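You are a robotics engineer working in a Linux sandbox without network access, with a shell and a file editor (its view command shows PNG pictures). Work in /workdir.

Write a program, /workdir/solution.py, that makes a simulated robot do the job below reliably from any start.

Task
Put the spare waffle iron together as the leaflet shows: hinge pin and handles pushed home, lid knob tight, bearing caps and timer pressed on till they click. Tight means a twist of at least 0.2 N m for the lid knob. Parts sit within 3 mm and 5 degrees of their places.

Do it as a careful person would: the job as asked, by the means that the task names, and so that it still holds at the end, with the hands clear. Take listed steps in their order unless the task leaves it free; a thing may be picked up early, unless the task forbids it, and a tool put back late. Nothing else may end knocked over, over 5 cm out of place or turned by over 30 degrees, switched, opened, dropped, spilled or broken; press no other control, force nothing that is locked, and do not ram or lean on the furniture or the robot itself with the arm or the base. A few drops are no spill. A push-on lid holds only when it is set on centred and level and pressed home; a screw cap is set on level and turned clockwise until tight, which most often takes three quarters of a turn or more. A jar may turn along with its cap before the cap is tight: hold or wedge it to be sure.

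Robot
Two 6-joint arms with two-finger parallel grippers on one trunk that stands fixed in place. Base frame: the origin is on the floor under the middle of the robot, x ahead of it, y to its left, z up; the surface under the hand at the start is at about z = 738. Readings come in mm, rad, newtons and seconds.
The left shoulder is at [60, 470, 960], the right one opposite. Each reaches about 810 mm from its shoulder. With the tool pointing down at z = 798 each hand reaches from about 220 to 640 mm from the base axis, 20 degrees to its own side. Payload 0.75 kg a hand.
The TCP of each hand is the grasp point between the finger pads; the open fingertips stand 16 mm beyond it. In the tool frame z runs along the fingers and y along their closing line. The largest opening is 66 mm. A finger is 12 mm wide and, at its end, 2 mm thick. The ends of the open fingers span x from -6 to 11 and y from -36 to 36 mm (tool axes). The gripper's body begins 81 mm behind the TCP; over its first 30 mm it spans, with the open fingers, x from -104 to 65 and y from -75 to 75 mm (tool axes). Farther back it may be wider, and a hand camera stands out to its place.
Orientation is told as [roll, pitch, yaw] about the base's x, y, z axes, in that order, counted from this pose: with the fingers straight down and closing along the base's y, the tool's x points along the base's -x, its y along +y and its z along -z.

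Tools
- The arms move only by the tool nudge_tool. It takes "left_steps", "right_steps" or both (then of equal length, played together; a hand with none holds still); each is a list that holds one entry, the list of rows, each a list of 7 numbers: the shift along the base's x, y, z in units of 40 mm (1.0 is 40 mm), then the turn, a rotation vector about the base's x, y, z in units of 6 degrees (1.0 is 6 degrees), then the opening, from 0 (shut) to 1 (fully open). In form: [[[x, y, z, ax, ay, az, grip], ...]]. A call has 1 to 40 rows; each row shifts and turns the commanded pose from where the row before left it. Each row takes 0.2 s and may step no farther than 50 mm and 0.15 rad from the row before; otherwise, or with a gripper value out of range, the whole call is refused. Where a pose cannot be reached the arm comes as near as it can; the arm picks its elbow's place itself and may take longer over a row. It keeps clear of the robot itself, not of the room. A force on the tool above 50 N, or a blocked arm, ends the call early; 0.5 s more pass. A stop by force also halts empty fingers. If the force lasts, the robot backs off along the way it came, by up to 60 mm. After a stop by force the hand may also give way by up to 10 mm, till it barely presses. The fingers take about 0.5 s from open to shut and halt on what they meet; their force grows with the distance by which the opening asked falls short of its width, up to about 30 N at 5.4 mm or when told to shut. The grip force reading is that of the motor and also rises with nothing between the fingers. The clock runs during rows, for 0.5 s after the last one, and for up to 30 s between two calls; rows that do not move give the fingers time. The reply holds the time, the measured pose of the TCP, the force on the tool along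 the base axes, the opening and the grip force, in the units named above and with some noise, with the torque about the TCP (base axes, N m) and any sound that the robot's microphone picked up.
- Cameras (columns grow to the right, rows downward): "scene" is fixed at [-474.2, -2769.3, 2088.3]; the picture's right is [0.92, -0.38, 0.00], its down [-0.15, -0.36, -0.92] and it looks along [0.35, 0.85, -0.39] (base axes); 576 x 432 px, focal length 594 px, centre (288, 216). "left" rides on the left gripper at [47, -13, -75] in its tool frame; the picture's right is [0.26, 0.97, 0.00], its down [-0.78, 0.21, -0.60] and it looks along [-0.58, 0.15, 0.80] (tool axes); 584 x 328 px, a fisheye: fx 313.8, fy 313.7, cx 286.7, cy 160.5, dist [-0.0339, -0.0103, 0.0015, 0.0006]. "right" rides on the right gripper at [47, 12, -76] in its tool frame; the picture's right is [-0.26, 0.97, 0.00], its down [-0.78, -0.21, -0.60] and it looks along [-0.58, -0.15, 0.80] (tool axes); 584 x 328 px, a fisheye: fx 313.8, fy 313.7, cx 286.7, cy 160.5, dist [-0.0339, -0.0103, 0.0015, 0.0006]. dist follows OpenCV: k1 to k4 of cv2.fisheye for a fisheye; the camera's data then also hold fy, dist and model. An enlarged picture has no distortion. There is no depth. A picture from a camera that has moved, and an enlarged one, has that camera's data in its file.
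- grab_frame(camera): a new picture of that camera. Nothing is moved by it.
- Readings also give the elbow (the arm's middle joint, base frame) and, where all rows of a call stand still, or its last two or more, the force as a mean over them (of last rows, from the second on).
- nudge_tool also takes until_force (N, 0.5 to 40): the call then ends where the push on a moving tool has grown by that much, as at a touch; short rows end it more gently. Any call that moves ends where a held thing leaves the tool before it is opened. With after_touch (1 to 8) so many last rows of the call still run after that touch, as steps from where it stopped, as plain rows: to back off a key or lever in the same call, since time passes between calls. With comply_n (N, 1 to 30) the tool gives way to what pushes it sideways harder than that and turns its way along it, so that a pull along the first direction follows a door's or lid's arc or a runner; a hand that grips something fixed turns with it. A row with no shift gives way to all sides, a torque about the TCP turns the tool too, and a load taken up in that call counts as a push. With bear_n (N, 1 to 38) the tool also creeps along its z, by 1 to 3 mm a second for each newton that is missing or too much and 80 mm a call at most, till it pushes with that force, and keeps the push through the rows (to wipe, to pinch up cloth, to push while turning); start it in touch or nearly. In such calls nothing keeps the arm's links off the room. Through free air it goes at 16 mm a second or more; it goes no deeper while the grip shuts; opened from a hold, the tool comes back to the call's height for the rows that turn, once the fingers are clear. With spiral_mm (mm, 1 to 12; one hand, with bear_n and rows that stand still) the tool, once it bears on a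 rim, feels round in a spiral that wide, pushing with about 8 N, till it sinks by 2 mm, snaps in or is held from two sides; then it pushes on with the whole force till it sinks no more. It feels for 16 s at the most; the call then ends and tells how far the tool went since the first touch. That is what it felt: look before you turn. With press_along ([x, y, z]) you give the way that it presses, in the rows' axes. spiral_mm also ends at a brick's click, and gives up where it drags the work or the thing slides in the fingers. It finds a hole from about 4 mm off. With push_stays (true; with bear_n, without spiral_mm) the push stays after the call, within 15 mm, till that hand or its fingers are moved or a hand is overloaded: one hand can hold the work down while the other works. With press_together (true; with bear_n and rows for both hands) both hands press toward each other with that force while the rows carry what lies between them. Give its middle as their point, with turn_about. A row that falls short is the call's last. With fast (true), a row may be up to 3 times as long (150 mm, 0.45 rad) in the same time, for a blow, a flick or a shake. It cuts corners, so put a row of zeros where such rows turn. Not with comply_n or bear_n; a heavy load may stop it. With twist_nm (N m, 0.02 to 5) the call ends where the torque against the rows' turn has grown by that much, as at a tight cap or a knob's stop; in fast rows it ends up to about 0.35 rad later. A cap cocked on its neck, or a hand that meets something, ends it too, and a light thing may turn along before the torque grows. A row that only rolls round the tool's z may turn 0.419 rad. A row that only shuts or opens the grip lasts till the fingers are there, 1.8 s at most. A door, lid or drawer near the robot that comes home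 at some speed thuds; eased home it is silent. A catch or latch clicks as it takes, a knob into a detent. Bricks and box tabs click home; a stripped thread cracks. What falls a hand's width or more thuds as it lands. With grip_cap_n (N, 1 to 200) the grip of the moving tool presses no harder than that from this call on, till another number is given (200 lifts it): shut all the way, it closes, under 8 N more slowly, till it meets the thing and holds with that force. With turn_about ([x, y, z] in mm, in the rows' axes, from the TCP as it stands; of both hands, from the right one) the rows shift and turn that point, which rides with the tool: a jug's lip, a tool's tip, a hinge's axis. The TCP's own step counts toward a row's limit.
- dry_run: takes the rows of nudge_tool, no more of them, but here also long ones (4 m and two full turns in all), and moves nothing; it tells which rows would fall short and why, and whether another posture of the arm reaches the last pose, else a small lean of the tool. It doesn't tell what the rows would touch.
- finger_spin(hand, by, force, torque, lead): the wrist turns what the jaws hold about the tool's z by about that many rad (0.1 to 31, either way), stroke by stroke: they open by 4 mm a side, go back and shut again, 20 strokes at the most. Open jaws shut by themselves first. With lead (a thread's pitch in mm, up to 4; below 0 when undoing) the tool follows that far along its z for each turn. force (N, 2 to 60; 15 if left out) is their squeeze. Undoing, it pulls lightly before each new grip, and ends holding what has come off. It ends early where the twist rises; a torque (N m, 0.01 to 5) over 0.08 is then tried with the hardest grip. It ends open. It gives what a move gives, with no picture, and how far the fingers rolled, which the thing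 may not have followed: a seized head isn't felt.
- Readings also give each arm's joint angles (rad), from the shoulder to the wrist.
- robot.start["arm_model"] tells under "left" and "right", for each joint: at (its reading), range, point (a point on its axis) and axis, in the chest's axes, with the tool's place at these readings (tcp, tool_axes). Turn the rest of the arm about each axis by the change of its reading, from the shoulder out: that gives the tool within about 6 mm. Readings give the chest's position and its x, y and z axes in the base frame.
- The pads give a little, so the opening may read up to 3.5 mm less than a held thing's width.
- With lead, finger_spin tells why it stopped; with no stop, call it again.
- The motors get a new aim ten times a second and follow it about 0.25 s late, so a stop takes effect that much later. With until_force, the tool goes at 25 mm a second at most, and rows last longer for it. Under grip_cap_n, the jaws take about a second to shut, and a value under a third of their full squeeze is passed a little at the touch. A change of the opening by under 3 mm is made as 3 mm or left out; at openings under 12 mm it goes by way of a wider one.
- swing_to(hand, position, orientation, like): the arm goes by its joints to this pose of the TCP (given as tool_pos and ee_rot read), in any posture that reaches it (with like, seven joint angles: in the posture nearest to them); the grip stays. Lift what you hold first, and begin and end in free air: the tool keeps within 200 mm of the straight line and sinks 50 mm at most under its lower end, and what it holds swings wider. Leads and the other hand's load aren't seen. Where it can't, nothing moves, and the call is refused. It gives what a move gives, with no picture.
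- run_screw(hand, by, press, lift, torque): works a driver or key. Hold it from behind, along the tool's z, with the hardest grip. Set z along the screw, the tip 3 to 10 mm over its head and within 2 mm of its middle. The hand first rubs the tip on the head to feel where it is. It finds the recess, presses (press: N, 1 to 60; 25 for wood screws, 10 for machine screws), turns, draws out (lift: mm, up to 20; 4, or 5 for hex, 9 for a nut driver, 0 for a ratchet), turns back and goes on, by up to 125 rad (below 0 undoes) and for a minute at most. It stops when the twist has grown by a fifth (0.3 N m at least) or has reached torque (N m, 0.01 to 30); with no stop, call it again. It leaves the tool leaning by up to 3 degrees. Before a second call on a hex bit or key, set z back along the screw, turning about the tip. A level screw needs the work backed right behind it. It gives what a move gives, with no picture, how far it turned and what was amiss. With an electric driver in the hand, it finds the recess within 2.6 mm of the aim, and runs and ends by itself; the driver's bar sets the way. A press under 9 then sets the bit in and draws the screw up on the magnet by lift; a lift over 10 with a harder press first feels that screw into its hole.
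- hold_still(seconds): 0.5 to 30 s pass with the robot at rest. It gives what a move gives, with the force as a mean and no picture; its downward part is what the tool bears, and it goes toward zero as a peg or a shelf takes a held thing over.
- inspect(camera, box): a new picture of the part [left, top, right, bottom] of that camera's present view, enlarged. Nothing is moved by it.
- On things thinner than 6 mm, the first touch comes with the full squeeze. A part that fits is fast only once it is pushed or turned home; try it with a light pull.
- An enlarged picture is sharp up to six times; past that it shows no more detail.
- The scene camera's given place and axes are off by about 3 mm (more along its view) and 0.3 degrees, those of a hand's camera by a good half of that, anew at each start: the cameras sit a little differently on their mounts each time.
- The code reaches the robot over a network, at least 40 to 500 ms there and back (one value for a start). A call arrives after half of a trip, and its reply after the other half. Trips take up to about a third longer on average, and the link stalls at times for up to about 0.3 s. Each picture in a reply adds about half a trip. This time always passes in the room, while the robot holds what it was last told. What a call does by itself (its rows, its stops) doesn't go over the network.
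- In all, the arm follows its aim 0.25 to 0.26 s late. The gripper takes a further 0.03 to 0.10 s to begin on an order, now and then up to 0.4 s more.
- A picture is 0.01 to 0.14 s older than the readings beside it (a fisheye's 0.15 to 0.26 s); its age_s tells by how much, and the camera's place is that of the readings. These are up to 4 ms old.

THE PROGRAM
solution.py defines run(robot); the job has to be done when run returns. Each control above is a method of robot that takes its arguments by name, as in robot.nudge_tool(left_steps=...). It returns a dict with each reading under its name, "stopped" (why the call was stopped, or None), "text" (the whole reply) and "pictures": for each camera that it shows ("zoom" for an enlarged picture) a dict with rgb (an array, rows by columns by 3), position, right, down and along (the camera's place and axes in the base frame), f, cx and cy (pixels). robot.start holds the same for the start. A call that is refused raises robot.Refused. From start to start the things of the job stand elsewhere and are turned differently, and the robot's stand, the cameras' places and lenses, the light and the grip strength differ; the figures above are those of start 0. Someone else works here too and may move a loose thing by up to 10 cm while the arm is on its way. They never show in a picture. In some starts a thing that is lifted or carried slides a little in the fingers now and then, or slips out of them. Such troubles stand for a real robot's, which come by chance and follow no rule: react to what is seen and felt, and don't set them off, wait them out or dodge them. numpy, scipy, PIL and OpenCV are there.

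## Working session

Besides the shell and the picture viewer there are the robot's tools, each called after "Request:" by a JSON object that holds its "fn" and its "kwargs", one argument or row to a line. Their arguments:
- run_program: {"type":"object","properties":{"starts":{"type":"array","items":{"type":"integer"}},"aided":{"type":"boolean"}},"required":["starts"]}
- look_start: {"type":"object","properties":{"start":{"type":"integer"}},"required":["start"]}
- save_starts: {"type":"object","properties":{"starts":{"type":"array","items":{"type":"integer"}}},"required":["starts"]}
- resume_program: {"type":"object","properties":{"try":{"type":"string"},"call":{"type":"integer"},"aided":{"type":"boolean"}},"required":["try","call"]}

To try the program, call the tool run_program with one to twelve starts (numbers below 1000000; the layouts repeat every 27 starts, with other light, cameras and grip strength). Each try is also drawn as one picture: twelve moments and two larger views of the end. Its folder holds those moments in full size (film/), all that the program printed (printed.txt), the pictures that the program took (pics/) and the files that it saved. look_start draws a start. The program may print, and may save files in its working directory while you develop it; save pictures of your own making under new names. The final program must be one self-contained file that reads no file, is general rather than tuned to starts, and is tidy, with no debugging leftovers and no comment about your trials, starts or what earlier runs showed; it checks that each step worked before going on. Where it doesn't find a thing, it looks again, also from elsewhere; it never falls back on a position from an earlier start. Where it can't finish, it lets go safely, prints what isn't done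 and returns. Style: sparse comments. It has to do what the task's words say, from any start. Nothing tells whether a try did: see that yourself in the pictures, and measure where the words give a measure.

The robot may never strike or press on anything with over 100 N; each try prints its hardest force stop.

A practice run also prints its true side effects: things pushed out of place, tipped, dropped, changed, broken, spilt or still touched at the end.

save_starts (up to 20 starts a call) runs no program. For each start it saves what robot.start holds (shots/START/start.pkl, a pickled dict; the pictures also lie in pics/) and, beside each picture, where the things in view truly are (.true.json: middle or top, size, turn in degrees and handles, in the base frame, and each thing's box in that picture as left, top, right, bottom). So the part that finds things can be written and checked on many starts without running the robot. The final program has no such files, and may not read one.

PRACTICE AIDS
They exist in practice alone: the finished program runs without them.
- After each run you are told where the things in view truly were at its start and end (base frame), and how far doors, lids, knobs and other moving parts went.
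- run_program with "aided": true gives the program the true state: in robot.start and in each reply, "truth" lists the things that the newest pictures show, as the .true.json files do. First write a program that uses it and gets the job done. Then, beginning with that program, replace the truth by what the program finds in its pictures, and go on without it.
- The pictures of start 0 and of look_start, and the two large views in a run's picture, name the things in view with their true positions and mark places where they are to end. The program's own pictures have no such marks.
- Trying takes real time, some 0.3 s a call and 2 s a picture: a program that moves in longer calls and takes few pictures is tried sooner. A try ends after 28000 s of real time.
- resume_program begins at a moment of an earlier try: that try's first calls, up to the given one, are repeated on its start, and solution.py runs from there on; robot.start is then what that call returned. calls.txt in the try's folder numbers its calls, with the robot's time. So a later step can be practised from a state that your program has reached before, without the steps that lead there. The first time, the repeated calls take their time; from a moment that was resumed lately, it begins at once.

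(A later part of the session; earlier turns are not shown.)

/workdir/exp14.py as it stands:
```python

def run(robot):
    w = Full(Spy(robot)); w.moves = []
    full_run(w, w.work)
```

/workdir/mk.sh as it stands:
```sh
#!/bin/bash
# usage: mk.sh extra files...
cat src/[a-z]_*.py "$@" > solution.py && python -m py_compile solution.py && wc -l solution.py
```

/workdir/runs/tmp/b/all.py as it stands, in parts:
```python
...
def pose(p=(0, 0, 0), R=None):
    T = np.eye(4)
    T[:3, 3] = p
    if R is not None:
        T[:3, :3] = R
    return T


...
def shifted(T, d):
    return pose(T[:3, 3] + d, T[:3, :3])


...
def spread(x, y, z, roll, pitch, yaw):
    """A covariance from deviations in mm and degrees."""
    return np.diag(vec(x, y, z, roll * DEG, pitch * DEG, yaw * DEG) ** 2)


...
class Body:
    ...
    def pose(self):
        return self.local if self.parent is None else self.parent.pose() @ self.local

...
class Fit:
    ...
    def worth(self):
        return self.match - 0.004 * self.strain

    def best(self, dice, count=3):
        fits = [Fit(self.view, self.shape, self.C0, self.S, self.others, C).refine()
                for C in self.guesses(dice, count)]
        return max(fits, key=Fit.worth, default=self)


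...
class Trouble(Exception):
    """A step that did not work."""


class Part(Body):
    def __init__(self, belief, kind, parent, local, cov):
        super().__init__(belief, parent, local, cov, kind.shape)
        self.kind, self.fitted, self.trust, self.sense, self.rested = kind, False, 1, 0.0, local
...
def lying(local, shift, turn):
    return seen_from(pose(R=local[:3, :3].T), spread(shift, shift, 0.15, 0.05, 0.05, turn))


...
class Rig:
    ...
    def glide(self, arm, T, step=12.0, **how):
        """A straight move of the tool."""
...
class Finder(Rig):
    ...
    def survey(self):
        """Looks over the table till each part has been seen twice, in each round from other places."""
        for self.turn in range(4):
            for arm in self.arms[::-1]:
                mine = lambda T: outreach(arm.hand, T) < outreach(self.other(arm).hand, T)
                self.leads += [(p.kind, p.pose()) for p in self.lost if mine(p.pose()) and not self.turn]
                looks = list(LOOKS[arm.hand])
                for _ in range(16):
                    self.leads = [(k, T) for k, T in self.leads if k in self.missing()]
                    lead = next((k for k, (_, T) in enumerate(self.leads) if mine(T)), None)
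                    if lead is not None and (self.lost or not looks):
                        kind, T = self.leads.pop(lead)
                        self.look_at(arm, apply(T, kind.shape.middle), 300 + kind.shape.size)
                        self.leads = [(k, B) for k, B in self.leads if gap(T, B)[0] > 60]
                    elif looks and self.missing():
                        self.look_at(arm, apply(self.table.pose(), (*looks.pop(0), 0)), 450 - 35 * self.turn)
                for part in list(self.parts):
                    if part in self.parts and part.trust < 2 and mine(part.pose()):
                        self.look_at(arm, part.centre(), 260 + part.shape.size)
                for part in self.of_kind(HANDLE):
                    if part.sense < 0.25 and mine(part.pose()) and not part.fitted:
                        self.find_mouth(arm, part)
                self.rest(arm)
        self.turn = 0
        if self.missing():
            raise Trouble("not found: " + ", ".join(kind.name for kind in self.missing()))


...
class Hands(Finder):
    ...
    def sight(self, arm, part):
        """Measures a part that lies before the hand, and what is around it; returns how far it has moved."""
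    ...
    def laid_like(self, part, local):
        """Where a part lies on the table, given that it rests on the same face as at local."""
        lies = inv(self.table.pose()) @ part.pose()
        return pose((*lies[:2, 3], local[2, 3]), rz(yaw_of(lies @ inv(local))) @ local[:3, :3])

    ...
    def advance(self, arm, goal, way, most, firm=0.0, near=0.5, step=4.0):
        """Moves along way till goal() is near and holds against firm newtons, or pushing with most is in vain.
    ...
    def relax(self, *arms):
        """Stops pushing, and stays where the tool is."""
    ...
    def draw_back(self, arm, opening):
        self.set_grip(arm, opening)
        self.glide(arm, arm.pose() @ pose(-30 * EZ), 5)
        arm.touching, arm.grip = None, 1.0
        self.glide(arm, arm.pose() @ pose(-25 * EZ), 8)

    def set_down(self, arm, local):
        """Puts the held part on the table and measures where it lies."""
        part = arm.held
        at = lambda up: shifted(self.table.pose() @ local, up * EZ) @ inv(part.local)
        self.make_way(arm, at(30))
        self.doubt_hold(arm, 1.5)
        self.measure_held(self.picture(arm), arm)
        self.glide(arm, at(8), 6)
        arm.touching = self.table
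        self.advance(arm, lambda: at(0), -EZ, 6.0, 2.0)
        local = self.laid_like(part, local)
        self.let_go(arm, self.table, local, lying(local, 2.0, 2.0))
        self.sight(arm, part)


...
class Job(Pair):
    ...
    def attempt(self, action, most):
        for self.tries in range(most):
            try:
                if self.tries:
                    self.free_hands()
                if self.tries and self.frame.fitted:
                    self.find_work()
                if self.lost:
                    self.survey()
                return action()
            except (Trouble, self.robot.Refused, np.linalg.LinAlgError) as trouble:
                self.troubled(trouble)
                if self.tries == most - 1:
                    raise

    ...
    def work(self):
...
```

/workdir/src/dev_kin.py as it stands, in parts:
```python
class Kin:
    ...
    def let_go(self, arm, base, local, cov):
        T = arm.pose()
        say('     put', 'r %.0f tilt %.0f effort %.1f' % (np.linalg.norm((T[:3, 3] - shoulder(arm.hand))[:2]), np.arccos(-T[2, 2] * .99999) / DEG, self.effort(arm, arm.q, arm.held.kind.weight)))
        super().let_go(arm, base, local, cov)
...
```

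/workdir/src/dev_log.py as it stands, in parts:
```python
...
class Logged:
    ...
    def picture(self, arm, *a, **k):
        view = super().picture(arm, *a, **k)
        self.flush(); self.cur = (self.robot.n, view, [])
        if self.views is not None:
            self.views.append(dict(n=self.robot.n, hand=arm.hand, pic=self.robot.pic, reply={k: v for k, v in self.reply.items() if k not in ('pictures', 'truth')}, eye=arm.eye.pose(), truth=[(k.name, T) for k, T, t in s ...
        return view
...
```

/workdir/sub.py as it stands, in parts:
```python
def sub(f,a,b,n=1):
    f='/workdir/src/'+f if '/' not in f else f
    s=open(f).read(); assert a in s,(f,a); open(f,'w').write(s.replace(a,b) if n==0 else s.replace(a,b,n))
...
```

```bash
cd /workdir && ls runs | tail -8; ls runs/042_start12 | head -30; cat tmp/e.py | head -50; cat runs/042_start12/out.txt | cut -c1-180 | head -30; sed -n 1,170p src/e_belief.py
```

```text
039_start0
040_start0
040_start17
040_start2
040_start4
041_start12
042_start12
tmp
a.png
calls.txt
film
film.png
pics
printed.txt
solution.py
z.png
def test(name, arm, part, grips):
    say('=====', name)
    _, grip = w.handiest([arm], part, grips)
    w.take(arm, part, grip)
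    w.glide(arm, shifted(arm.pose(), 25 * EZ), 6)
    for k in range(3):
        T = arm.pose()
        w.play(arm, [shifted(T, (12 * (j % 2), 12 * (j // 2 % 2), 8 * (j % 2))) for j in range(9)])
        w.doubt_hold(arm, 2); w.measure_held(w.picture(arm), arm)
        say('   now w%.1f' % arm.width, show(inv(pose(PAD)) @ part.local @ grip.shut @ pose(PAD)))
    w.set_down(arm, part.rested)
import traceback
eared = w.of_kind(EARED)[0]
for args in (('ear', w.left, eared, [g for k in BOTH for g in grips_at((0, 98 * k, 26), EY, 34, play=6, lean=0)]),
             ('ear lean', w.left, eared, [g for k in BOTH for g in grips_at((0, 98 * k, 27.5), EY, 34, play=6, lean=40) if g.T[2, 2] > -0.9]),
             ('lid y', w.right, w.lid, grips_at((48, 0, 43), EY, 22.6, lean=30)),
             ('lid x', w.right, w.lid, grips_at((57.75, 0, 43), EX, 34.5, lean=30))):
    try: test(*args)
    except Trouble:
        traceback.print_exc(file=OUT); w.free_hands()


# ---------------------------------------------------------------- what is known, and how well

class Belief:
    """A Kalman filter over the arms' errors, the cameras' mounts and the places of all things."""

    def __init__(self):
        self.P = np.zeros((0, 0))
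        self.nodes = []
        self.dice = np.random.RandomState(1)

    def add(self, node, cov):
        node.at = slice(len(self.P), len(self.P) + len(cov))
        self.P = np.pad(self.P, (0, len(cov)))
        self.P[node.at, node.at] = cov
        self.nodes.append(node)

    def fade(self, at, kept, cov):
        self.P[at, :] *= kept
        self.P[:, at] *= kept
        self.P[at, at] += cov

    def snapshot(self):
        return self.P.copy(), {node: {k: v for k, v in vars(node).items() if k in ("local", "errors")} for node in self.nodes}

    def restore(self, snapshot):
        self.P, self.nodes = snapshot[0].copy(), list(snapshot[1])
        for node in self.nodes:
            vars(node).update(snapshot[1][node])

    def relative(self, eye, body):
        """The body's pose in the camera, its slopes against the state, and its covariance."""
        C = inv(eye.pose()) @ body.pose()
        G = body.slopes() - adjoint(inv(C)) @ eye.slopes()
        return C, G, G @ self.P @ G.T + spread(0.1, 0.1, 0.1, 0.05, 0.05, 0.05)

    def take(self, eye, body, fit):
        C, G, S = self.relative(eye, body)
        PG = self.P @ G.T
        gain = PG @ np.linalg.inv(S)
        dx = gain @ unscrew(inv(C) @ fit.taken)
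        goal = C @ screw(G @ dx)
        for _ in range(2):
            for node in self.nodes:
                node.shift(dx[node.at])
            dx = gain @ unscrew(inv(body.pose()) @ eye.pose() @ goal)
        self.P = self.P - PG @ np.linalg.solve(np.eye(6) + fit.H @ S, fit.H) @ PG.T
        self.P = (self.P + self.P.T) / 2


class Body:
    def __init__(self, belief, parent, local, cov, shape=None):
        self.belief, self.parent, self.local, self.shape = belief, parent, local, shape
        belief.add(self, cov)

    def pose(self):
        return self.local if self.parent is None else self.parent.pose() @ self.local

    def slopes(self):
        if self.parent is None:
            G = np.zeros((6, len(self.belief.P)))
        else:
            G = adjoint(inv(self.local)) @ self.parent.slopes()
        G[:, self.at] += np.eye(6)
        return G

    def shift(self, dx):
        self.local = self.local @ screw(dx)

    def put(self, parent, local, cov):
        self.parent, self.local = parent, local
        self.belief.fade(self.at, 0.0, cov)

    def loosen(self, cov):
        self.belief.fade(self.at, 1.0, cov)


class Fit:
    """The pose C of a shape in a view, from its edges and a prior (C0, S)."""

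    def __init__(self, view, shape, C0, S, others=(), start=None):
        self.view, self.shape, self.C0, self.S, self.others = view, shape, C0, S, others
        self.C = C0 if start is None else start
        self.H = np.zeros((6, 6))
        self.match = self.shown = self.strain = 0.0

    def trace(self, most=400):
        return Trace(self.view, self.shape, self.C, self.others, most)

    def guesses(self, dice, count=3):
        """The likeliest poses, by trying many from the prior on the edge maps."""
        t = self.trace(140)
        if len(t.uv) < 12:
            return []
        root = np.linalg.cholesky(self.S)
        P, cam = apply(self.C, t.X), self.view.cam
        flow = np.array([cam.pixels(apply(self.C @ screw(0.01 * e), t.X)) - cam.pixels(P) for e in root.T]) * 100
        reach = np.sqrt(np.mean(((flow * t.normal).sum(2) ** 2).sum(0)))
        if reach < 1.5:
            return [self.C]
        t.weight /= t.weight.sum()

        def scores(z, blur):
            uv = t.uv.astype(np.float32) + np.tensordot(z.astype(np.float32), flow.astype(np.float32), 1) + 0.5
            u, v = (np.clip(uv[..., k], 0, self.view.size[k] - 1).astype(int) for k in (0, 1))
            return self.view.edge_maps(blur)[t.bin, v, u] @ t.weight - 0.004 * (z * z).sum(1)

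        blur = 2 if reach < 5 else 4 if reach < 18 else 7
        z = dice.randn(int(np.clip(60 * reach ** 1.7, 600, 16000)), 6) * 1.3
        z[0] = 0
        score, found = scores(z, blur), []
        across = (flow * t.normal).sum(2)
        metric = (across * t.weight) @ across.T
        jog = np.linalg.cholesky(np.linalg.inv(np.eye(6) + metric / blur ** 2))
        for _ in range(count):
            best = z[score.argmax()]
            score[(((z - best) @ metric) * (z - best)).sum(1) < (1.2 * blur) ** 2] = -9
            for size, fine in ((1.0, blur), (0.6, min(blur, 4)), (0.4, 2), (0.2, 2)):
                near = best + np.vstack([np.zeros(6), dice.randn(300, 6) @ jog.T * size])
                best = near[scores(near, fine).argmax()]
            found.append(self.C @ screw(root @ best))
        return found

    def refine(self):
        stiff = np.linalg.inv(self.S)
        for reach, blurs in ((8, (2.5, 2.0, 1.6, 1.3)), (4, (1.2, 1.0, 1.0))):
            t = self.trace()
            if len(t.uv) < 12:
                self.match = self.shown = 0.0
                return self
            t.search(reach)
            scale = self.view.cam.f[0] / np.linalg.norm(apply(self.C, t.X), axis=1)
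            for blur in blurs:
                d, trust = t.pull(self.C, blur)
                w = trust * t.weight
                w *= min(0.3, 24 / (w.sum() + 1e-9)) / (0.45 ** 2 + (0.22 * scale) ** 2)
                J = t.slopes(self.C)
                self.H = (J.T * w) @ J
                off = unscrew(inv(self.C0) @ self.C)
                self.C = self.C @ screw(np.linalg.solve(self.H + stiff, (J.T * w) @ d - stiff @ off))
        weight = t.weight * np.where(t.outline, 1.0, 0.5)
        self.shown = t.weight.sum()
        self.match = t.pull(self.C, np.maximum(1.0, 0.25 * scale)[:, None])[1] @ weight / weight.sum()
        self.soften(t.X, np.median(scale), stiff)
        return self

    def soften(self, X, scale, stiff):
        """Allows for the errors that all edges of one view share, and for more if the fit is strained."""
        middle = X.mean(0)
        sight = middle - inv(self.C)[:3, 3]
        radius = max(np.sqrt(((X - middle) ** 2).sum(1).mean()), 5.0)
        error = np.hypot(0.15, 0.25 / scale)
        N = np.diag(np.r_[np.full(3, error), np.full(3, error / radius + 0.03 * DEG)] ** 2)
        N[:3, :3] += np.outer(sight, sight) * (1.3 * error / radius) ** 2
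        N = adjoint(pose(middle)) @ N @ adjoint(pose(middle)).T
        H = self.H + 0.01 * stiff
        seen = np.linalg.solve(H, (H + stiff) @ unscrew(inv(self.C0) @ self.C))
        N = N + np.linalg.inv(H)
        self.strain = seen @ np.linalg.solve(N + self.S, seen)
        self.H = np.linalg.inv(N * max(1.0, self.strain / 7))
        self.taken = self.C0 @ screw(np.linalg.solve(self.H + stiff, self.H @ seen))

    def worth(self):
        return self.match - 0.004 * self.strain

    def best(self, dice, count=3):
        fits = [Fit(self.view, self.shape, self.C0, self.S, self.others, C).refine()
                for C in self.guesses(dice, count)]
        return max(fits, key=Fit.worth, default=self)cat: runs/042_start12/out.txt: No such file or directory
```

```bash
cd /workdir && cat runs/042_start12/solution.py | tail -40; cat runs/042_start12/printed.txt | cut -c1-200| tail -20;  grep -n -B12 -A6 "LOST" runs/037_start12/out.txt | cut -c1-170 | head -50
```

```text
import numpy as np, cv2
def run(robot):
    ims = []
    def go(rows):
        r = robot.nudge_tool(right_steps=[[[x/40,y/40,z/40,0,0,0,g] for x,y,z,g in rows]])
        p = robot.grab_frame(camera='right'); ims.append(p['pictures']['right']['rgb'][20:220,220:470,::-1])
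        t = min((t for t in p['truth'] if t['name']=='bearing block'), key=lambda t: np.linalg.norm(np.array(t['centre'])-r['right_tool_pos']))
        print(r['right_tool_pos'], r['right_gripper_width'], r['right_contact_force'][2], t['centre'], t['foot_top_z'])
    z = robot.inspect(camera='right', box=[340,40,440,140])['pictures']['zoom']['rgb']; cv2.imwrite('z.png', z[...,::-1])
    go([(0,0,-6,1)]*11+[(0,0,0,1)]*2)
    for k in range(6): go([(0,0,-2,1)]*2+[(0,0,0,1)]*2)
    go([(0,0,5,1)]*10)
    cv2.imwrite('a.png', np.vstack([np.hstack(ims[:4]), np.hstack(ims[4:])]))
[500.9, -664.4, 782.5] 65.9 4.2 [498.0, -650.0, 769.0] [748.0, 791.0]
[500.2, -663.4, 778.5] 65.9 3.8 [498.0, -651.0, 767.0] [747.0, 787.0]
[500.4, -663.6, 774.3] 65.9 4.4 [498.0, -651.0, 767.0] [747.0, 787.0]
[500.6, -663.7, 770.0] 65.9 3.8 [498.0, -651.0, 767.0] [747.0, 787.0]
[500.8, -663.9, 766.6] 65.9 4.2 [498.0, -651.0, 767.0] [747.0, 787.0]
[500.0, -663.9, 763.4] 65.9 3.6 [498.0, -651.0, 767.0] [747.0, 787.0]
[500.2, -664.3, 762.7] 65.9 10.4 [498.0, -651.0, 767.0] [747.0, 787.0]
[493.8, -661.0, 791.4] 65.9 -6.7 [498.0, -651.0, 767.0] [747.0, 787.0]
267-    v193 r bearing block ok  m0.80 n180 s 7.5 d(0.8 0.4 -0.3 | -0.1 0.1 0.1) err [-4.2   6.38 -3.03] 0.7
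268-      adv c197 r F0.0 left 3.2 off (-0.7 -0.3 3.2 | -0.3 0.1 0.2) w53.8 f[ -9. -12.   2.] dq[ 0.   1.5 -0.4  0.1 -0.3 -0.4]
269-      adv c198 r F0.0 left -1.0 off (-0.5 0.8 -1.0 | 0.0 -0.0 0.2) w53.8 f[1. 1. 4.] dq[-0.2  1.6 -0.1  0.2 -0.2 -0.3]
270-    v201 r bearing block ok  m0.84 n182 s 0.6 d(0.1 0.1 -0.8 | 0.1 -0.5 -0.3) err [-3.97  5.23 -3.86] 1.1
271-   held w37.0 (-0.5 0.0 -1.0 | -0.1 -0.6 0.2)
272-    v204 r bearing block ok  m0.85 n183 s 0.2 d(0.0 -0.2 -0.5 | -0.2 0.6 -0.1) err [ 3.81  5.21 -2.17] 0.3
273-      adv c206 r F0.0 left 4.0 off (-1.0 -0.9 4.0 | 0.1 -0.2 -0.0) w37.0 f[2. 0. 4.] dq[-0.2  1.7 -0.2  0.2 -0.2 -0.3]
274-      adv c207 r F0.0 left 0.3 off (-0.6 -1.0 0.3 | 0.2 -0.1 -0.4) w37.0 f[-8.  4.  5.] dq[ 0.1  1.7 -0.6 -0.1 -0.5 -0.3]
275-      adv c208 r F2.0 left 0.1 off (0.5 -1.4 0.1 | -0.1 -0.3 -0.4) w37.0 f[-4.  1.  7.] dq[ 0.   1.9 -0.5  0.  -0.2 -0.4]
276-    v213 r bearing block BAD m0.32 n198 s28.5 d(16.3 9.1 -0.2 | -0.0 -0.1 1.0) err [  6.42  -5.58 -56.02] 0.9
277-    v213 r bearing block BAD m0.35 n191 s12.2 d(26.7 9.1 -0.4 | -0.0 0.0 -0.3) err [  6.42  -5.58 -56.02] 0.9
278-    v213 r bearing block BAD m0.31 n187 s 1.6 d(18.3 14.1 -0.1 | -0.0 -0.0 12.8) err [  6.42  -5.58 -56.02] 0.9
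279:LOST c213 bearing block
280-TROUBLE c213 Trouble('the bearing block is not where it was') | prepare park shift_to set_down sight
281-=== look right [ 498. -653.  764.] turn 0 c213 cpu 89 ['bearing block']
282-    v215 r frame         ok  m0.65 n 86 s 4.4 d(0.4 0.9 0.3 | 0.0 0.1 -0.1) err [-2.57  8.48 -2.89] 1.3
283-    v215 r lid           ok  m0.72 n206 s 5.6 d(0.8 -0.1 0.9 | -0.0 -0.0 -0.1) err [ 2.43  5.03 -3.04] 0.8
284-    v215 r drip pan      ok  m0.67 n171 s 6.6 d(0.3 1.3 -0.9 | 0.1 0.0 0.1) err [ 3.02  9.57 -3.11] 0.4
285-    v215 r hinge pin     ok  m0.81 n 46 s 2.3 d(0.3 -0.5 -0.2 | -0.0 -0.0 -0.0) err [ 1.99  7.37 -2.99] 1.6
```

```bash
cd /workdir && cat > tmp/p.py <<'E'
from sub import *
sub('j_hands', '''        local = self.laid_like(part, local)
        self.let_go(arm, self.table, local, lying(local, 2.0, 2.0))
        self.sight(arm, part)
''', '''        local, held = self.laid_like(part, local), part.local
        self.let_go(arm, self.table, local, lying(local, 2.0, 2.0))
        try:
            self.sight(arm, part)
        except Trouble:
            self.shed(arm, part, held)
            raise

    def shed(self, arm, part, held):
        """Strips off a part that has come along on a finger, by setting it down again and moving on past it."""
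        view, opened = self.picture(arm), (arm.width - arm.hold.width) / 2 * EY
        fit = max((Fit(view, part.shape, inv(arm.eye.local) @ shifted(held, k * opened), spread(2, 2, 2, 3, 3, 3))
                   .best(self.belief.dice) for k in BOTH), key=Fit.worth)
        if fit.worth() > 0.55:
            T = shifted(arm.pose(), (part.pose() - arm.eye.pose() @ fit.C)[:3, 3])
            self.glide(arm, shifted(T, 6 * EZ), 6)
            arm.touching = self.table
            self.advance(arm, lambda: shifted(T, -14 * EZ), -EZ, 6.0)
            self.relax(arm)
            self.draw_back(arm, 66)
''')
sub('h_world', '''    """A step that did not work."""
''', '''    """A step that did not work."""


class Missing(Trouble):
    """A part that is nowhere to be seen."""
''')
sub('i_survey', '''raise Trouble("not found: "''', '''raise Missing("not found: "''')
sub('m_job', '''if self.tries == most - 1:''', '''if self.tries == most - 1 or isinstance(trouble, Missing):''')
E
cat sub.py | head -12; PYTHONPATH=. python tmp/p.py; ./mk.sh src/dev_log.py exp14.py
```

```text
def sub(f,a,b,n=1):
    f='/workdir/src/'+f if '/' not in f else f
    s=open(f).read(); assert a in s,(f,a); open(f,'w').write(s.replace(a,b) if n==0 else s.replace(a,b,n))
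def between(f,a,b,new):
    """replace from the start of a up to (not including) b"""
    f='/workdir/src/'+f if '/' not in f else f
    s=open(f).read(); i=s.index(a); j=s.index(b,i) if b else len(s); open(f,'w').write(s[:i]+new+s[j:])
3448 solution.py
Traceback (most recent call last):
  File "/workdir/tmp/p.py", line 2, in <module>
    sub('j_hands', '''        local = self.laid_like(part, local)
    ~~~^^^^^^^^^^^^^^^^^^^^^^^^^^^^^^^^^^^^^^^^^^^^^^^^^^^^^^^^^^
            self.let_go(arm, self.table, local, lying(local, 2.0, 2.0))
            ^^^^^^^^^^^^^^^^^^^^^^^^^^^^^^^^^^^^^^^^^^^^^^^^^^^^^^^^^^^
    ...<20 lines>...
                self.draw_back(arm, 66)
                ^^^^^^^^^^^^^^^^^^^^^^^
    ''')
    ^^^^
  File "/workdir/sub.py", line 3, in sub
    s=open(f).read(); assert a in s,(f,a); open(f,'w').write(s.replace(a,b) if n==0 else s.replace(a,b,n))
      ~~~~^^^
FileNotFoundError: [Errno 2] No such file or directory: '/workdir/src/j_hands'
```

```bash
cd /workdir && sed -i -E "s/sub\('([a-z]_[a-z]+)'/sub('\1.py'/" tmp/p.py && PYTHONPATH=. python tmp/p.py; ./mk.sh src/dev_log.py exp14.py
```

```text
3469 solution.py
```

Request:
{"fn": "run_program", "kwargs": {
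  "starts": [0,1,2,4,6,7,9,10,12,14,17,22],
  "aided": true
}}

```text
start 0: the program ran to its end; ended at 2109 s after 1158 calls; force stops 0; side effects: none; picture: runs/043_start0/film.png
truly, at the start (base frame, mm): waffle iron frame middle [591.0, -113.0, 790.0], turned -84.0 degrees; drip pan middle [762.0, -538.0, 754.0], turned -130.0 degrees; bearing block middle [337.0, -168.0, 758.0], turned -98.0 degrees; bearing block middle [457.0, -282.0, 758.0], turned 61.0 degrees; iron housing middle [337.0, 285.0, 762.0], turned 95.0 degrees; eared waffle grid middle [585.0, 185.0, 750.0], turned -87.0 degrees; bossed waffle grid middle [655.0, 442.0, 767.0], turned -12.0 degrees; iron lid middle [451.0, -560.0, 761.0], turned -77.0 degrees; hinge pin middle [332.0, -307.0, 748.0], turned -157.0 degrees; iron handle middle [393.0, -88.0, 748.0], turned -22.0 degrees; iron handle middle [699.0, -331.0, 748.0], turned -7.0 degrees; bearing cap middle [373.0, 3.0, 756.0], turned -58.0 degrees; bearing cap middle [272.0, -40.0, 756.0], turned 150.0 degrees; lid knob middle [310.0, -112.0, 748.0], turned -140.0 degrees; clip-on timer middle [423.0, -191.0, 748.0], turned -64.0 degrees
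truly, at the end (base frame, mm): waffle iron frame middle [385.0, -140.0, 790.0], turned -86.0 degrees; drip pan middle [386.0, -140.0, 772.0], turned -86.0 degrees; bearing block middle [396.0, -289.0, 850.0], turned -86.0 degrees; bearing block middle [375.0, 10.0, 850.0], turned -86.0 degrees; iron housing middle [389.0, -180.0, 868.0], turned -86.0 degrees; eared waffle grid middle [385.0, -139.0, 860.0], turned -85.0 degrees; bossed waffle grid middle [386.0, -139.0, 895.0], turned -115.0 degrees; iron lid middle [390.0, -201.0, 896.0], turned -86.0 degrees; iron handle middle [401.0, -360.0, 863.0], turned -86.0 degrees; iron handle middle [402.0, -359.0, 895.0], turned -86.0 degrees; bearing cap middle [396.0, -290.0, 860.0], turned 94.0 degrees; bearing cap middle [375.0, 10.0, 860.0], turned 94.0 degrees; lid knob middle [386.0, -139.0, 919.0], turned 174.0 degrees
truly, parts that move: high chair tray turns from 0 (shut) to 95 (open) degrees: -0 at the start, -0 to -0 on the way, -0 at the end

start 1: the program ran to its end; ended at 70 s after 39 calls; force stops 0; side effects: none; picture: runs/043_start1/film.png
truly, at the start (base frame, mm): waffle iron frame middle [635.0, -116.0, 795.0], turned -85.0 degrees; drip pan middle [701.0, -568.0, 759.0], turned 25.0 degrees; bearing block middle [434.0, -18.0, 763.0], turned -117.0 degrees; bearing block middle [462.0, -115.0, 763.0], turned -97.0 degrees; iron housing middle [371.0, 271.0, 767.0], turned -84.0 degrees; eared waffle grid middle [628.0, 184.0, 755.0], turned -86.0 degrees; bossed waffle grid middle [669.0, 393.0, 772.0], turned -89.0 degrees; iron lid middle [447.0, -562.0, 766.0], turned -86.0 degrees; hinge pin middle [456.0, -183.0, 753.0], turned -80.0 degrees; iron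 handle middle [457.0, -282.0, 753.0], turned -134.0 degrees; iron handle middle [742.0, -358.0, 753.0], turned 100.0 degrees; bearing cap middle [363.0, -200.0, 761.0], turned -23.0 degrees; bearing cap middle [391.0, -82.0, 761.0], turned -168.0 degrees; lid knob middle [329.0, -304.0, 753.0], turned 129.0 degrees; clip-on timer middle [313.0, -25.0, 753.0], turned -69.0 degrees
truly, at the end (base frame, mm): waffle iron frame middle [635.0, -116.0, 795.0], turned -85.0 degrees; drip pan middle [701.0, -568.0, 759.0], turned 25.0 degrees; bearing block middle [434.0, -18.0, 763.0], turned -117.0 degrees; bearing block middle [462.0, -115.0, 763.0], turned -97.0 degrees; iron housing middle [371.0, 271.0, 767.0], turned -84.0 degrees; eared waffle grid middle [628.0, 184.0, 755.0], turned -86.0 degrees; bossed waffle grid middle [669.0, 393.0, 772.0], turned -89.0 degrees; iron lid middle [447.0, -562.0, 766.0], turned -86.0 degrees; hinge pin middle [456.0, -183.0, 753.0], turned -80.0 degrees; iron handle middle [457.0, -282.0, 753.0], turned -134.0 degrees; iron handle middle [742.0, -358.0, 753.0], turned 100.0 degrees; bearing cap middle [363.0, -200.0, 761.0], turned -23.0 degrees; bearing cap middle [391.0, -82.0, 761.0], turned -168.0 degrees; lid knob middle [329.0, -304.0, 753.0], turned 129.0 degrees; clip-on timer middle [313.0, -25.0, 753.0], turned -69.0 degrees

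start 2: the program ran to its end; ended at 2641 s after 1296 calls; force stops 23, the hardest at 50 N; side effects: none; picture: runs/043_start2/film.png
truly, at the start (base frame, mm): waffle iron frame middle [586.0, -157.0, 796.0], turned -91.0 degrees; drip pan middle [635.0, -626.0, 760.0], turned -34.0 degrees; bearing block middle [375.0, -37.0, 764.0], turned -154.0 degrees; bearing block middle [265.0, -93.0, 764.0], turned 77.0 degrees; iron housing middle [377.0, 255.0, 768.0], turned -89.0 degrees; eared waffle grid middle [610.0, 142.0, 756.0], turned -91.0 degrees; bossed waffle grid middle [697.0, 367.0, 773.0], turned -17.0 degrees; iron lid middle [370.0, -579.0, 767.0], turned -95.0 degrees; hinge pin middle [408.0, -232.0, 754.0], turned -179.0 degrees; iron handle middle [656.0, -404.0, 754.0], turned -153.0 degrees; iron handle middle [540.0, -387.0, 754.0], turned 31.0 degrees; bearing cap middle [436.0, -104.0, 762.0], turned -120.0 degrees; bearing cap middle [309.0, -152.0, 762.0], turned 5.0 degrees; lid knob middle [301.0, -216.0, 754.0], turned -180.0 degrees; clip-on timer middle [343.0, -273.0, 754.0], turned -162.0 degrees
truly, at the end (base frame, mm): waffle iron frame middle [362.0, -132.0, 796.0], turned -92.0 degrees; drip pan middle [362.0, -132.0, 778.0], turned 88.0 degrees; bearing block middle [367.0, 18.0, 856.0], turned -92.0 degrees; bearing block middle [358.0, -282.0, 856.0], turned 88.0 degrees; iron housing middle [362.0, -172.0, 874.0], turned -92.0 degrees; eared waffle grid middle [363.0, -131.0, 866.0], turned -92.0 degrees; bossed waffle grid middle [363.0, -130.0, 901.0], turned -7.0 degrees; iron lid middle [360.0, -193.0, 902.0], turned -92.0 degrees; hinge pin middle [353.0, -15.0, 889.0], turned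 -91.0 degrees; iron handle middle [356.0, -352.0, 901.0], turned -92.0 degrees; iron handle middle [356.0, -353.0, 869.0], turned -92.0 degrees; bearing cap middle [367.0, 18.0, 866.0], turned 88.0 degrees; bearing cap middle [358.0, -282.0, 866.0], turned 88.0 degrees; lid knob middle [363.0, -130.0, 925.0], turned -178.0 degrees; clip-on timer middle [361.0, -189.0, 924.0], turned -92.0 degrees
truly, parts that move: high chair tray turns from 0 (shut) to 95 (open) degrees: -0 at the start, -0 to -0 on the way, -0 at the end

start 4: the program ran to its end; ended at 59 s after 29 calls; force stops 0; side effects: none; picture: runs/043_start4/film.png
truly, at the start (base frame, mm): waffle iron frame middle [683.0, -225.0, 796.0], turned -90.0 degrees; drip pan middle [757.0, -643.0, 760.0], turned -39.0 degrees; bearing block middle [353.0, -309.0, 764.0], turned -163.0 degrees; bearing block middle [529.0, -113.0, 764.0], turned -139.0 degrees; iron housing middle [426.0, 138.0, 768.0], turned -91.0 degrees; eared waffle grid middle [683.0, 103.0, 756.0], turned -88.0 degrees; bossed waffle grid middle [717.0, 330.0, 773.0], turned 2.0 degrees; iron lid middle [444.0, -664.0, 767.0], turned -90.0 degrees; hinge pin middle [490.0, -237.0, 754.0], turned -53.0 degrees; iron handle middle [487.0, -331.0, 754.0], turned -112.0 degrees; iron handle middle [578.0, -451.0, 754.0], turned -80.0 degrees; bearing cap middle [336.0, -138.0, 762.0], turned 174.0 degrees; bearing cap middle [435.0, -149.0, 762.0], turned 49.0 degrees; lid knob middle [382.0, -382.0, 754.0], turned 176.0 degrees; clip-on timer middle [711.0, -449.0, 754.0], turned 13.0 degrees
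truly, at the end (base frame, mm): waffle iron frame middle [683.0, -225.0, 796.0], turned -90.0 degrees; drip pan middle [757.0, -643.0, 760.0], turned -39.0 degrees; bearing block middle [353.0, -309.0, 764.0], turned -163.0 degrees; bearing block middle [529.0, -113.0, 764.0], turned -139.0 degrees; iron housing middle [426.0, 138.0, 768.0], turned -91.0 degrees; eared waffle grid middle [683.0, 103.0, 756.0], turned -88.0 degrees; bossed waffle grid middle [717.0, 330.0, 773.0], turned 2.0 degrees; iron lid middle [444.0, -664.0, 767.0], turned -90.0 degrees; hinge pin middle [490.0, -237.0, 754.0], turned -53.0 degrees; iron handle middle [487.0, -331.0, 754.0], turned -112.0 degrees; iron handle middle [578.0, -451.0, 754.0], turned -80.0 degrees; bearing cap middle [336.0, -138.0, 762.0], turned 174.0 degrees; bearing cap middle [435.0, -149.0, 762.0], turned 49.0 degrees; lid knob middle [382.0, -382.0, 754.0], turned 176.0 degrees; clip-on timer middle [711.0, -449.0, 754.0], turned 13.0 degrees

start 6: the program ran to its end; ended at 1018 s after 496 calls; force stops 0; side effects: none; picture: runs/043_start6/film.png
truly, at the start (base frame, mm): waffle iron frame middle [627.0, -140.0, 801.0], turned -92.0 degrees; drip pan middle [613.0, -630.0, 765.0], turned 10.0 degrees; bearing block middle [429.0, -101.0, 769.0], turned 60.0 degrees; bearing block middle [297.0, -301.0, 769.0], turned -173.0 degrees; iron housing middle [400.0, 255.0, 774.0], turned -92.0 degrees; eared waffle grid middle [646.0, 144.0, 762.0], turned -93.0 degrees; bossed waffle grid middle [715.0, 397.0, 778.0], turned -154.0 degrees; iron lid middle [373.0, -533.0, 772.0], turned -94.0 degrees; hinge pin middle [452.0, -185.0, 759.0], turned -97.0 degrees; iron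 handle middle [727.0, -422.0, 759.0], turned 98.0 degrees; iron handle middle [598.0, -411.0, 759.0], turned -19.0 degrees; bearing cap middle [377.0, -2.0, 767.0], turned 135.0 degrees; bearing cap middle [362.0, -71.0, 767.0], turned -104.0 degrees; lid knob middle [337.0, -167.0, 760.0], turned 0.0 degrees; clip-on timer middle [384.0, -269.0, 759.0], turned 148.0 degrees
truly, at the end (base frame, mm): waffle iron frame middle [392.0, -136.0, 801.0], turned -94.0 degrees; drip pan middle [392.0, -137.0, 783.0], turned 86.0 degrees; bearing block middle [283.0, -669.0, 761.0], turned -34.0 degrees; bearing block middle [401.0, 13.0, 861.0], turned -93.0 degrees; iron housing middle [400.0, 251.0, 774.0], turned -123.0 degrees; eared waffle grid middle [646.0, 144.0, 762.0], turned -93.0 degrees; bossed waffle grid middle [715.0, 397.0, 778.0], turned -154.0 degrees; iron lid middle [373.0, -533.0, 772.0], turned -94.0 degrees; hinge pin middle [532.0, -349.0, 759.0], turned -92.0 degrees; iron handle middle [727.0, -422.0, 759.0], turned 98.0 degrees; iron handle middle [598.0, -411.0, 759.0], turned -19.0 degrees; bearing cap middle [389.0, 433.0, 767.0], turned 177.0 degrees; bearing cap middle [314.0, -620.0, 767.0], turned 178.0 degrees; lid knob middle [518.0, -507.0, 760.0], turned -24.0 degrees; clip-on timer middle [451.0, -664.0, 759.0], turned 148.0 degrees

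start 7: the program ran to its end; ended at 86 s after 39 calls; force stops 0; side effects: none; picture: runs/043_start7/film.png
truly, at the start (base frame, mm): waffle iron frame middle [626.0, -63.0, 789.0], turned -88.0 degrees; drip pan middle [749.0, -523.0, 753.0], turned 115.0 degrees; bearing block middle [473.0, 48.0, 757.0], turned 44.0 degrees; bearing block middle [476.0, -40.0, 757.0], turned -113.0 degrees; iron housing middle [381.0, 319.0, 761.0], turned -92.0 degrees; eared waffle grid middle [633.0, 212.0, 749.0], turned -89.0 degrees; bossed waffle grid middle [725.0, 408.0, 766.0], turned 0.0 degrees; iron lid middle [421.0, -496.0, 760.0], turned -90.0 degrees; hinge pin middle [323.0, -167.0, 747.0], turned -9.0 degrees; iron handle middle [411.0, -219.0, 747.0], turned 132.0 degrees; iron handle middle [581.0, -342.0, 747.0], turned -41.0 degrees; bearing cap middle [345.0, 5.0, 755.0], turned -80.0 degrees; bearing cap middle [374.0, -58.0, 755.0], turned 144.0 degrees; lid knob middle [281.0, 52.0, 747.0], turned -7.0 degrees; clip-on timer middle [434.0, -140.0, 747.0], turned -72.0 degrees
truly, at the end (base frame, mm): waffle iron frame middle [626.0, -63.0, 789.0], turned -88.0 degrees; drip pan middle [749.0, -523.0, 753.0], turned 115.0 degrees; bearing block middle [473.0, 48.0, 757.0], turned 44.0 degrees; bearing block middle [476.0, -40.0, 757.0], turned -113.0 degrees; iron housing middle [381.0, 319.0, 761.0], turned -92.0 degrees; eared waffle grid middle [633.0, 212.0, 749.0], turned -89.0 degrees; bossed waffle grid middle [725.0, 408.0, 766.0], turned 0.0 degrees; iron lid middle [421.0, -496.0, 760.0], turned -90.0 degrees; hinge pin middle [323.0, -167.0, 747.0], turned -9.0 degrees; iron handle middle [411.0, -219.0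, 747.0], turned 132.0 degrees; iron handle middle [581.0, -342.0, 747.0], turned -41.0 degrees; bearing cap middle [345.0, 5.0, 755.0], turned -80.0 degrees; bearing cap middle [374.0, -58.0, 755.0], turned 144.0 degrees; lid knob middle [281.0, 52.0, 747.0], turned -7.0 degrees; clip-on timer middle [434.0, -140.0, 747.0], turned -72.0 degrees

start 9: the program ran to its end; ended at 84 s after 39 calls; force stops 0; side effects: none; picture: runs/043_start9/film.png
truly, at the start (base frame, mm): waffle iron frame middle [596.0, -82.0, 788.0], turned -95.0 degrees; drip pan middle [670.0, -544.0, 752.0], turned 143.0 degrees; bearing block middle [257.0, -110.0, 756.0], turned 9.0 degrees; bearing block middle [425.0, -63.0, 756.0], turned 155.0 degrees; iron housing middle [377.0, 347.0, 761.0], turned -95.0 degrees; eared waffle grid middle [678.0, 252.0, 749.0], turned -89.0 degrees; bossed waffle grid middle [710.0, 470.0, 765.0], turned -9.0 degrees; iron lid middle [346.0, -464.0, 759.0], turned -94.0 degrees; hinge pin middle [262.0, -194.0, 746.0], turned 176.0 degrees; iron handle middle [640.0, -313.0, 746.0], turned 177.0 degrees; iron handle middle [532.0, -351.0, 746.0], turned 145.0 degrees; bearing cap middle [320.0, -166.0, 754.0], turned 28.0 degrees; bearing cap middle [409.0, 8.0, 754.0], turned 26.0 degrees; lid knob middle [346.0, -43.0, 747.0], turned 52.0 degrees; clip-on timer middle [424.0, -198.0, 746.0], turned 148.0 degrees
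truly, at the end (base frame, mm): waffle iron frame middle [596.0, -82.0, 788.0], turned -95.0 degrees; drip pan middle [670.0, -544.0, 752.0], turned 143.0 degrees; bearing block middle [257.0, -110.0, 756.0], turned 9.0 degrees; bearing block middle [425.0, -63.0, 756.0], turned 155.0 degrees; iron housing middle [377.0, 347.0, 761.0], turned -95.0 degrees; eared waffle grid middle [678.0, 252.0, 749.0], turned -89.0 degrees; bossed waffle grid middle [710.0, 470.0, 765.0], turned -9.0 degrees; iron lid middle [346.0, -464.0, 759.0], turned -94.0 degrees; hinge pin middle [262.0, -194.0, 746.0], turned 176.0 degrees; iron handle middle [640.0, -313.0, 746.0], turned 177.0 degrees; iron handle middle [532.0, -351.0, 746.0], turned 145.0 degrees; bearing cap middle [320.0, -166.0, 754.0], turned 28.0 degrees; bearing cap middle [409.0, 8.0, 754.0], turned 26.0 degrees; lid knob middle [346.0, -43.0, 747.0], turned 52.0 degrees; clip-on timer middle [424.0, -198.0, 746.0], turned 148.0 degrees

start 10: the program ran to its end; ended at 1508 s after 806 calls; force stops 0; side effects: none; picture: runs/043_start10/film.png
truly, at the start (base frame, mm): waffle iron frame middle [622.0, -116.0, 789.0], turned -88.0 degrees; drip pan middle [774.0, -517.0, 753.0], turned 148.0 degrees; bearing block middle [470.0, -53.0, 757.0], turned 140.0 degrees; bearing block middle [434.0, -305.0, 757.0], turned 9.0 degrees; iron housing middle [382.0, 286.0, 762.0], turned -93.0 degrees; eared waffle grid middle [629.0, 202.0, 750.0], turned -88.0 degrees; bossed waffle grid middle [672.0, 433.0, 766.0], turned 49.0 degrees; iron lid middle [403.0, -538.0, 760.0], turned -89.0 degrees; hinge pin middle [323.0, -221.0, 747.0], turned -42.0 degrees; iron handle middle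 [453.0, -241.0, 747.0], turned -151.0 degrees; iron handle middle [548.0, -366.0, 747.0], turned 121.0 degrees; bearing cap middle [337.0, -303.0, 755.0], turned -121.0 degrees; bearing cap middle [409.0, -48.0, 755.0], turned -20.0 degrees; lid knob middle [315.0, -43.0, 748.0], turned 18.0 degrees; clip-on timer middle [459.0, -153.0, 747.0], turned -95.0 degrees
truly, at the end (base frame, mm): waffle iron frame middle [390.0, -126.0, 789.0], turned -87.0 degrees; drip pan middle [390.0, -126.0, 771.0], turned 93.0 degrees; bearing block middle [382.0, 25.0, 849.0], turned -87.0 degrees; bearing block middle [398.0, -275.0, 849.0], turned 93.0 degrees; iron housing middle [392.0, -165.0, 868.0], turned -87.0 degrees; eared waffle grid middle [384.0, 153.0, 750.0], turned -48.0 degrees; bossed waffle grid middle [672.0, 433.0, 766.0], turned 49.0 degrees; iron lid middle [403.0, -538.0, 760.0], turned -89.0 degrees; hinge pin middle [529.0, -591.0, 747.0], turned 33.0 degrees; iron handle middle [402.0, -345.0, 863.0], turned -87.0 degrees; iron handle middle [548.0, -366.0, 747.0], turned 121.0 degrees; bearing cap middle [398.0, -275.0, 860.0], turned -87.0 degrees; bearing cap middle [382.0, 24.0, 860.0], turned 93.0 degrees; lid knob middle [336.0, -699.0, 748.0], turned -72.0 degrees; clip-on timer middle [603.0, -669.0, 747.0], turned 151.0 degrees
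truly, parts that move: high chair tray turns from 0 (shut) to 95 (open) degrees: -0 at the start, -0 to -0 on the way, -0 at the end

start 12: the program ran to its end; ended at 80 s after 39 calls; force stops 0; side effects: none; picture: runs/043_start12/film.png
truly, at the start (base frame, mm): waffle iron frame middle [589.0, -144.0, 799.0], turned -88.0 degrees; drip pan middle [749.0, -562.0, 763.0], turned -166.0 degrees; bearing block middle [378.0, -48.0, 767.0], turned 10.0 degrees; bearing block middle [435.0, -47.0, 767.0], turned 151.0 degrees; iron housing middle [359.0, 249.0, 771.0], turned -89.0 degrees; eared waffle grid middle [603.0, 139.0, 759.0], turned -89.0 degrees; bossed waffle grid middle [649.0, 350.0, 776.0], turned 77.0 degrees; iron lid middle [402.0, -597.0, 770.0], turned -89.0 degrees; hinge pin middle [386.0, -212.0, 757.0], turned -64.0 degrees; iron handle middle [655.0, -377.0, 757.0], turned 126.0 degrees; iron handle middle [537.0, -350.0, 757.0], turned 175.0 degrees; bearing cap middle [313.0, -5.0, 765.0], turned -103.0 degrees; bearing cap middle [375.0, -141.0, 765.0], turned -90.0 degrees; lid knob middle [296.0, -170.0, 757.0], turned 34.0 degrees; clip-on timer middle [438.0, -332.0, 757.0], turned -130.0 degrees
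truly, at the end (base frame, mm): waffle iron frame middle [589.0, -144.0, 799.0], turned -88.0 degrees; drip pan middle [749.0, -562.0, 763.0], turned -166.0 degrees; bearing block middle [378.0, -48.0, 767.0], turned 10.0 degrees; bearing block middle [435.0, -47.0, 767.0], turned 151.0 degrees; iron housing middle [359.0, 249.0, 771.0], turned -89.0 degrees; eared waffle grid middle [603.0, 139.0, 759.0], turned -89.0 degrees; bossed waffle grid middle [649.0, 350.0, 776.0], turned 77.0 degrees; iron lid middle [402.0, -597.0, 770.0], turned -89.0 degrees; hinge pin middle [386.0, -212.0, 757.0], turned -64.0 degrees; iron handle middle [655.0, -377.0, 757.0], turned 126.0 degrees; iron handle middle [537.0, -350.0, 757.0], turned 175.0 degrees; bearing cap middle [313.0, -5.0, 765.0], turned -103.0 degrees; bearing cap middle [375.0, -141.0, 765.0], turned -90.0 degrees; lid knob middle [296.0, -170.0, 757.0], turned 34.0 degrees; clip-on timer middle [438.0, -332.0, 757.0], turned -130.0 degrees

start 14: the program ran to its end; ended at 78 s after 39 calls; force stops 0; side effects: none; picture: runs/043_start14/film.png
truly, at the start (base frame, mm): waffle iron frame middle [562.0, -203.0, 787.0], turned -97.0 degrees; drip pan middle [676.0, -688.0, 751.0], turned -101.0 degrees; bearing block middle [422.0, -158.0, 755.0], turned 1.0 degrees; bearing block middle [417.0, -86.0, 755.0], turned 68.0 degrees; iron housing middle [370.0, 194.0, 760.0], turned -95.0 degrees; eared waffle grid middle [596.0, 79.0, 748.0], turned -96.0 degrees; bossed waffle grid middle [667.0, 306.0, 764.0], turned 24.0 degrees; iron lid middle [292.0, -599.0, 758.0], turned -92.0 degrees; hinge pin middle [286.0, -304.0, 745.0], turned 102.0 degrees; iron handle middle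 [392.0, -350.0, 745.0], turned -68.0 degrees; iron handle middle [558.0, -476.0, 745.0], turned -73.0 degrees; bearing cap middle [347.0, -110.0, 753.0], turned -72.0 degrees; bearing cap middle [282.0, -64.0, 753.0], turned 158.0 degrees; lid knob middle [250.0, -214.0, 746.0], turned -148.0 degrees; clip-on timer middle [351.0, -235.0, 745.0], turned -64.0 degrees
truly, at the end (base frame, mm): waffle iron frame middle [562.0, -203.0, 787.0], turned -97.0 degrees; drip pan middle [676.0, -688.0, 751.0], turned -101.0 degrees; bearing block middle [422.0, -158.0, 755.0], turned 1.0 degrees; bearing block middle [417.0, -86.0, 755.0], turned 68.0 degrees; iron housing middle [370.0, 194.0, 760.0], turned -95.0 degrees; eared waffle grid middle [596.0, 79.0, 748.0], turned -96.0 degrees; bossed waffle grid middle [667.0, 306.0, 764.0], turned 24.0 degrees; iron lid middle [292.0, -599.0, 758.0], turned -92.0 degrees; hinge pin middle [286.0, -304.0, 745.0], turned 102.0 degrees; iron handle middle [392.0, -350.0, 745.0], turned -68.0 degrees; iron handle middle [558.0, -476.0, 745.0], turned -73.0 degrees; bearing cap middle [347.0, -110.0, 753.0], turned -72.0 degrees; bearing cap middle [282.0, -64.0, 753.0], turned 158.0 degrees; lid knob middle [250.0, -214.0, 746.0], turned -148.0 degrees; clip-on timer middle [351.0, -235.0, 745.0], turned -64.0 degrees

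start 17: the program ran to its end; ended at 67 s after 35 calls; force stops 0; side effects: none; picture: runs/043_start17/film.png
truly, at the start (base frame, mm): waffle iron frame middle [630.0, -215.0, 793.0], turned -89.0 degrees; drip pan middle [704.0, -694.0, 757.0], turned 119.0 degrees; bearing block middle [378.0, -106.0, 761.0], turned -138.0 degrees; bearing block middle [425.0, -229.0, 761.0], turned 94.0 degrees; iron housing middle [363.0, 165.0, 766.0], turned -86.0 degrees; eared waffle grid middle [617.0, 94.0, 754.0], turned -86.0 degrees; bossed waffle grid middle [688.0, 318.0, 770.0], turned 93.0 degrees; iron lid middle [441.0, -627.0, 764.0], turned -83.0 degrees; hinge pin middle [295.0, -229.0, 751.0], turned 173.0 degrees; iron handle middle [436.0, -340.0, 751.0], turned -78.0 degrees; iron handle middle [735.0, -517.0, 751.0], turned -169.0 degrees; bearing cap middle [458.0, -95.0, 759.0], turned -76.0 degrees; bearing cap middle [361.0, -220.0, 759.0], turned -116.0 degrees; lid knob middle [448.0, -159.0, 752.0], turned -20.0 degrees; clip-on timer middle [595.0, -491.0, 751.0], turned -56.0 degrees
truly, at the end (base frame, mm): waffle iron frame middle [630.0, -215.0, 793.0], turned -89.0 degrees; drip pan middle [704.0, -694.0, 757.0], turned 119.0 degrees; bearing block middle [378.0, -106.0, 761.0], turned -138.0 degrees; bearing block middle [425.0, -229.0, 761.0], turned 94.0 degrees; iron housing middle [363.0, 165.0, 766.0], turned -86.0 degrees; eared waffle grid middle [617.0, 94.0, 754.0], turned -86.0 degrees; bossed waffle grid middle [688.0, 318.0, 770.0], turned 93.0 degrees; iron lid middle [441.0, -627.0, 764.0], turned -83.0 degrees; hinge pin middle [295.0, -229.0, 751.0], turned 173.0 degrees; iron handle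 middle [436.0, -340.0, 751.0], turned -78.0 degrees; iron handle middle [735.0, -517.0, 751.0], turned -169.0 degrees; bearing cap middle [458.0, -95.0, 759.0], turned -76.0 degrees; bearing cap middle [361.0, -220.0, 759.0], turned -116.0 degrees; lid knob middle [448.0, -159.0, 752.0], turned -20.0 degrees; clip-on timer middle [595.0, -491.0, 751.0], turned -56.0 degrees

start 22: the program ran to its end; ended at 1752 s after 990 calls; force stops 43, the hardest at 61 N; side effects: none; picture: runs/043_start22/film.png
truly, at the start (base frame, mm): waffle iron frame middle [615.0, -151.0, 801.0], turned -91.0 degrees; drip pan middle [694.0, -622.0, 765.0], turned -114.0 degrees; bearing block middle [449.0, -39.0, 769.0], turned -43.0 degrees; bearing block middle [348.0, -273.0, 769.0], turned 32.0 degrees; iron housing middle [387.0, 245.0, 774.0], turned -87.0 degrees; eared waffle grid middle [632.0, 145.0, 762.0], turned -91.0 degrees; bossed waffle grid middle [646.0, 377.0, 778.0], turned 116.0 degrees; iron lid middle [374.0, -553.0, 772.0], turned -90.0 degrees; hinge pin middle [374.0, -323.0, 759.0], turned 90.0 degrees; iron handle middle [643.0, -410.0, 759.0], turned -27.0 degrees; iron handle middle [554.0, -407.0, 759.0], turned -80.0 degrees; bearing cap middle [391.0, -21.0, 767.0], turned -13.0 degrees; bearing cap middle [458.0, -249.0, 767.0], turned 138.0 degrees; lid knob middle [284.0, -186.0, 760.0], turned -87.0 degrees; clip-on timer middle [377.0, -204.0, 759.0], turned 120.0 degrees
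truly, at the end (base frame, mm): waffle iron frame middle [377.0, -135.0, 801.0], turned -90.0 degrees; drip pan middle [376.0, -136.0, 783.0], turned -90.0 degrees; bearing block middle [377.0, -285.0, 861.0], turned 90.0 degrees; iron housing middle [376.0, -176.0, 880.0], turned -90.0 degrees; eared waffle grid middle [377.0, -135.0, 872.0], turned -90.0 degrees; bossed waffle grid middle [496.0, 287.0, 778.0], turned -167.0 degrees; iron lid middle [374.0, -553.0, 772.0], turned -90.0 degrees; hinge pin middle [465.0, -651.0, 759.0], turned 31.0 degrees; iron handle middle [643.0, -410.0, 759.0], turned -27.0 degrees; iron handle middle [377.0, -356.0, 875.0], turned -90.0 degrees; bearing cap middle [377.0, 15.0, 871.0], turned -91.0 degrees; bearing cap middle [376.0, -285.0, 871.0], turned -89.0 degrees; lid knob middle [434.0, -711.0, 760.0], turned 178.0 degrees; clip-on timer middle [303.0, -698.0, 759.0], turned -91.0 degrees
truly, parts that move: high chair tray turns from 0 (shut) to 95 (open) degrees: -0 at the start, -0 to -0 on the way, -0 at the end
While clearing the hands: the left hand was stopped on its way.
While clearing the hands: the bossed grid slipped out.
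```

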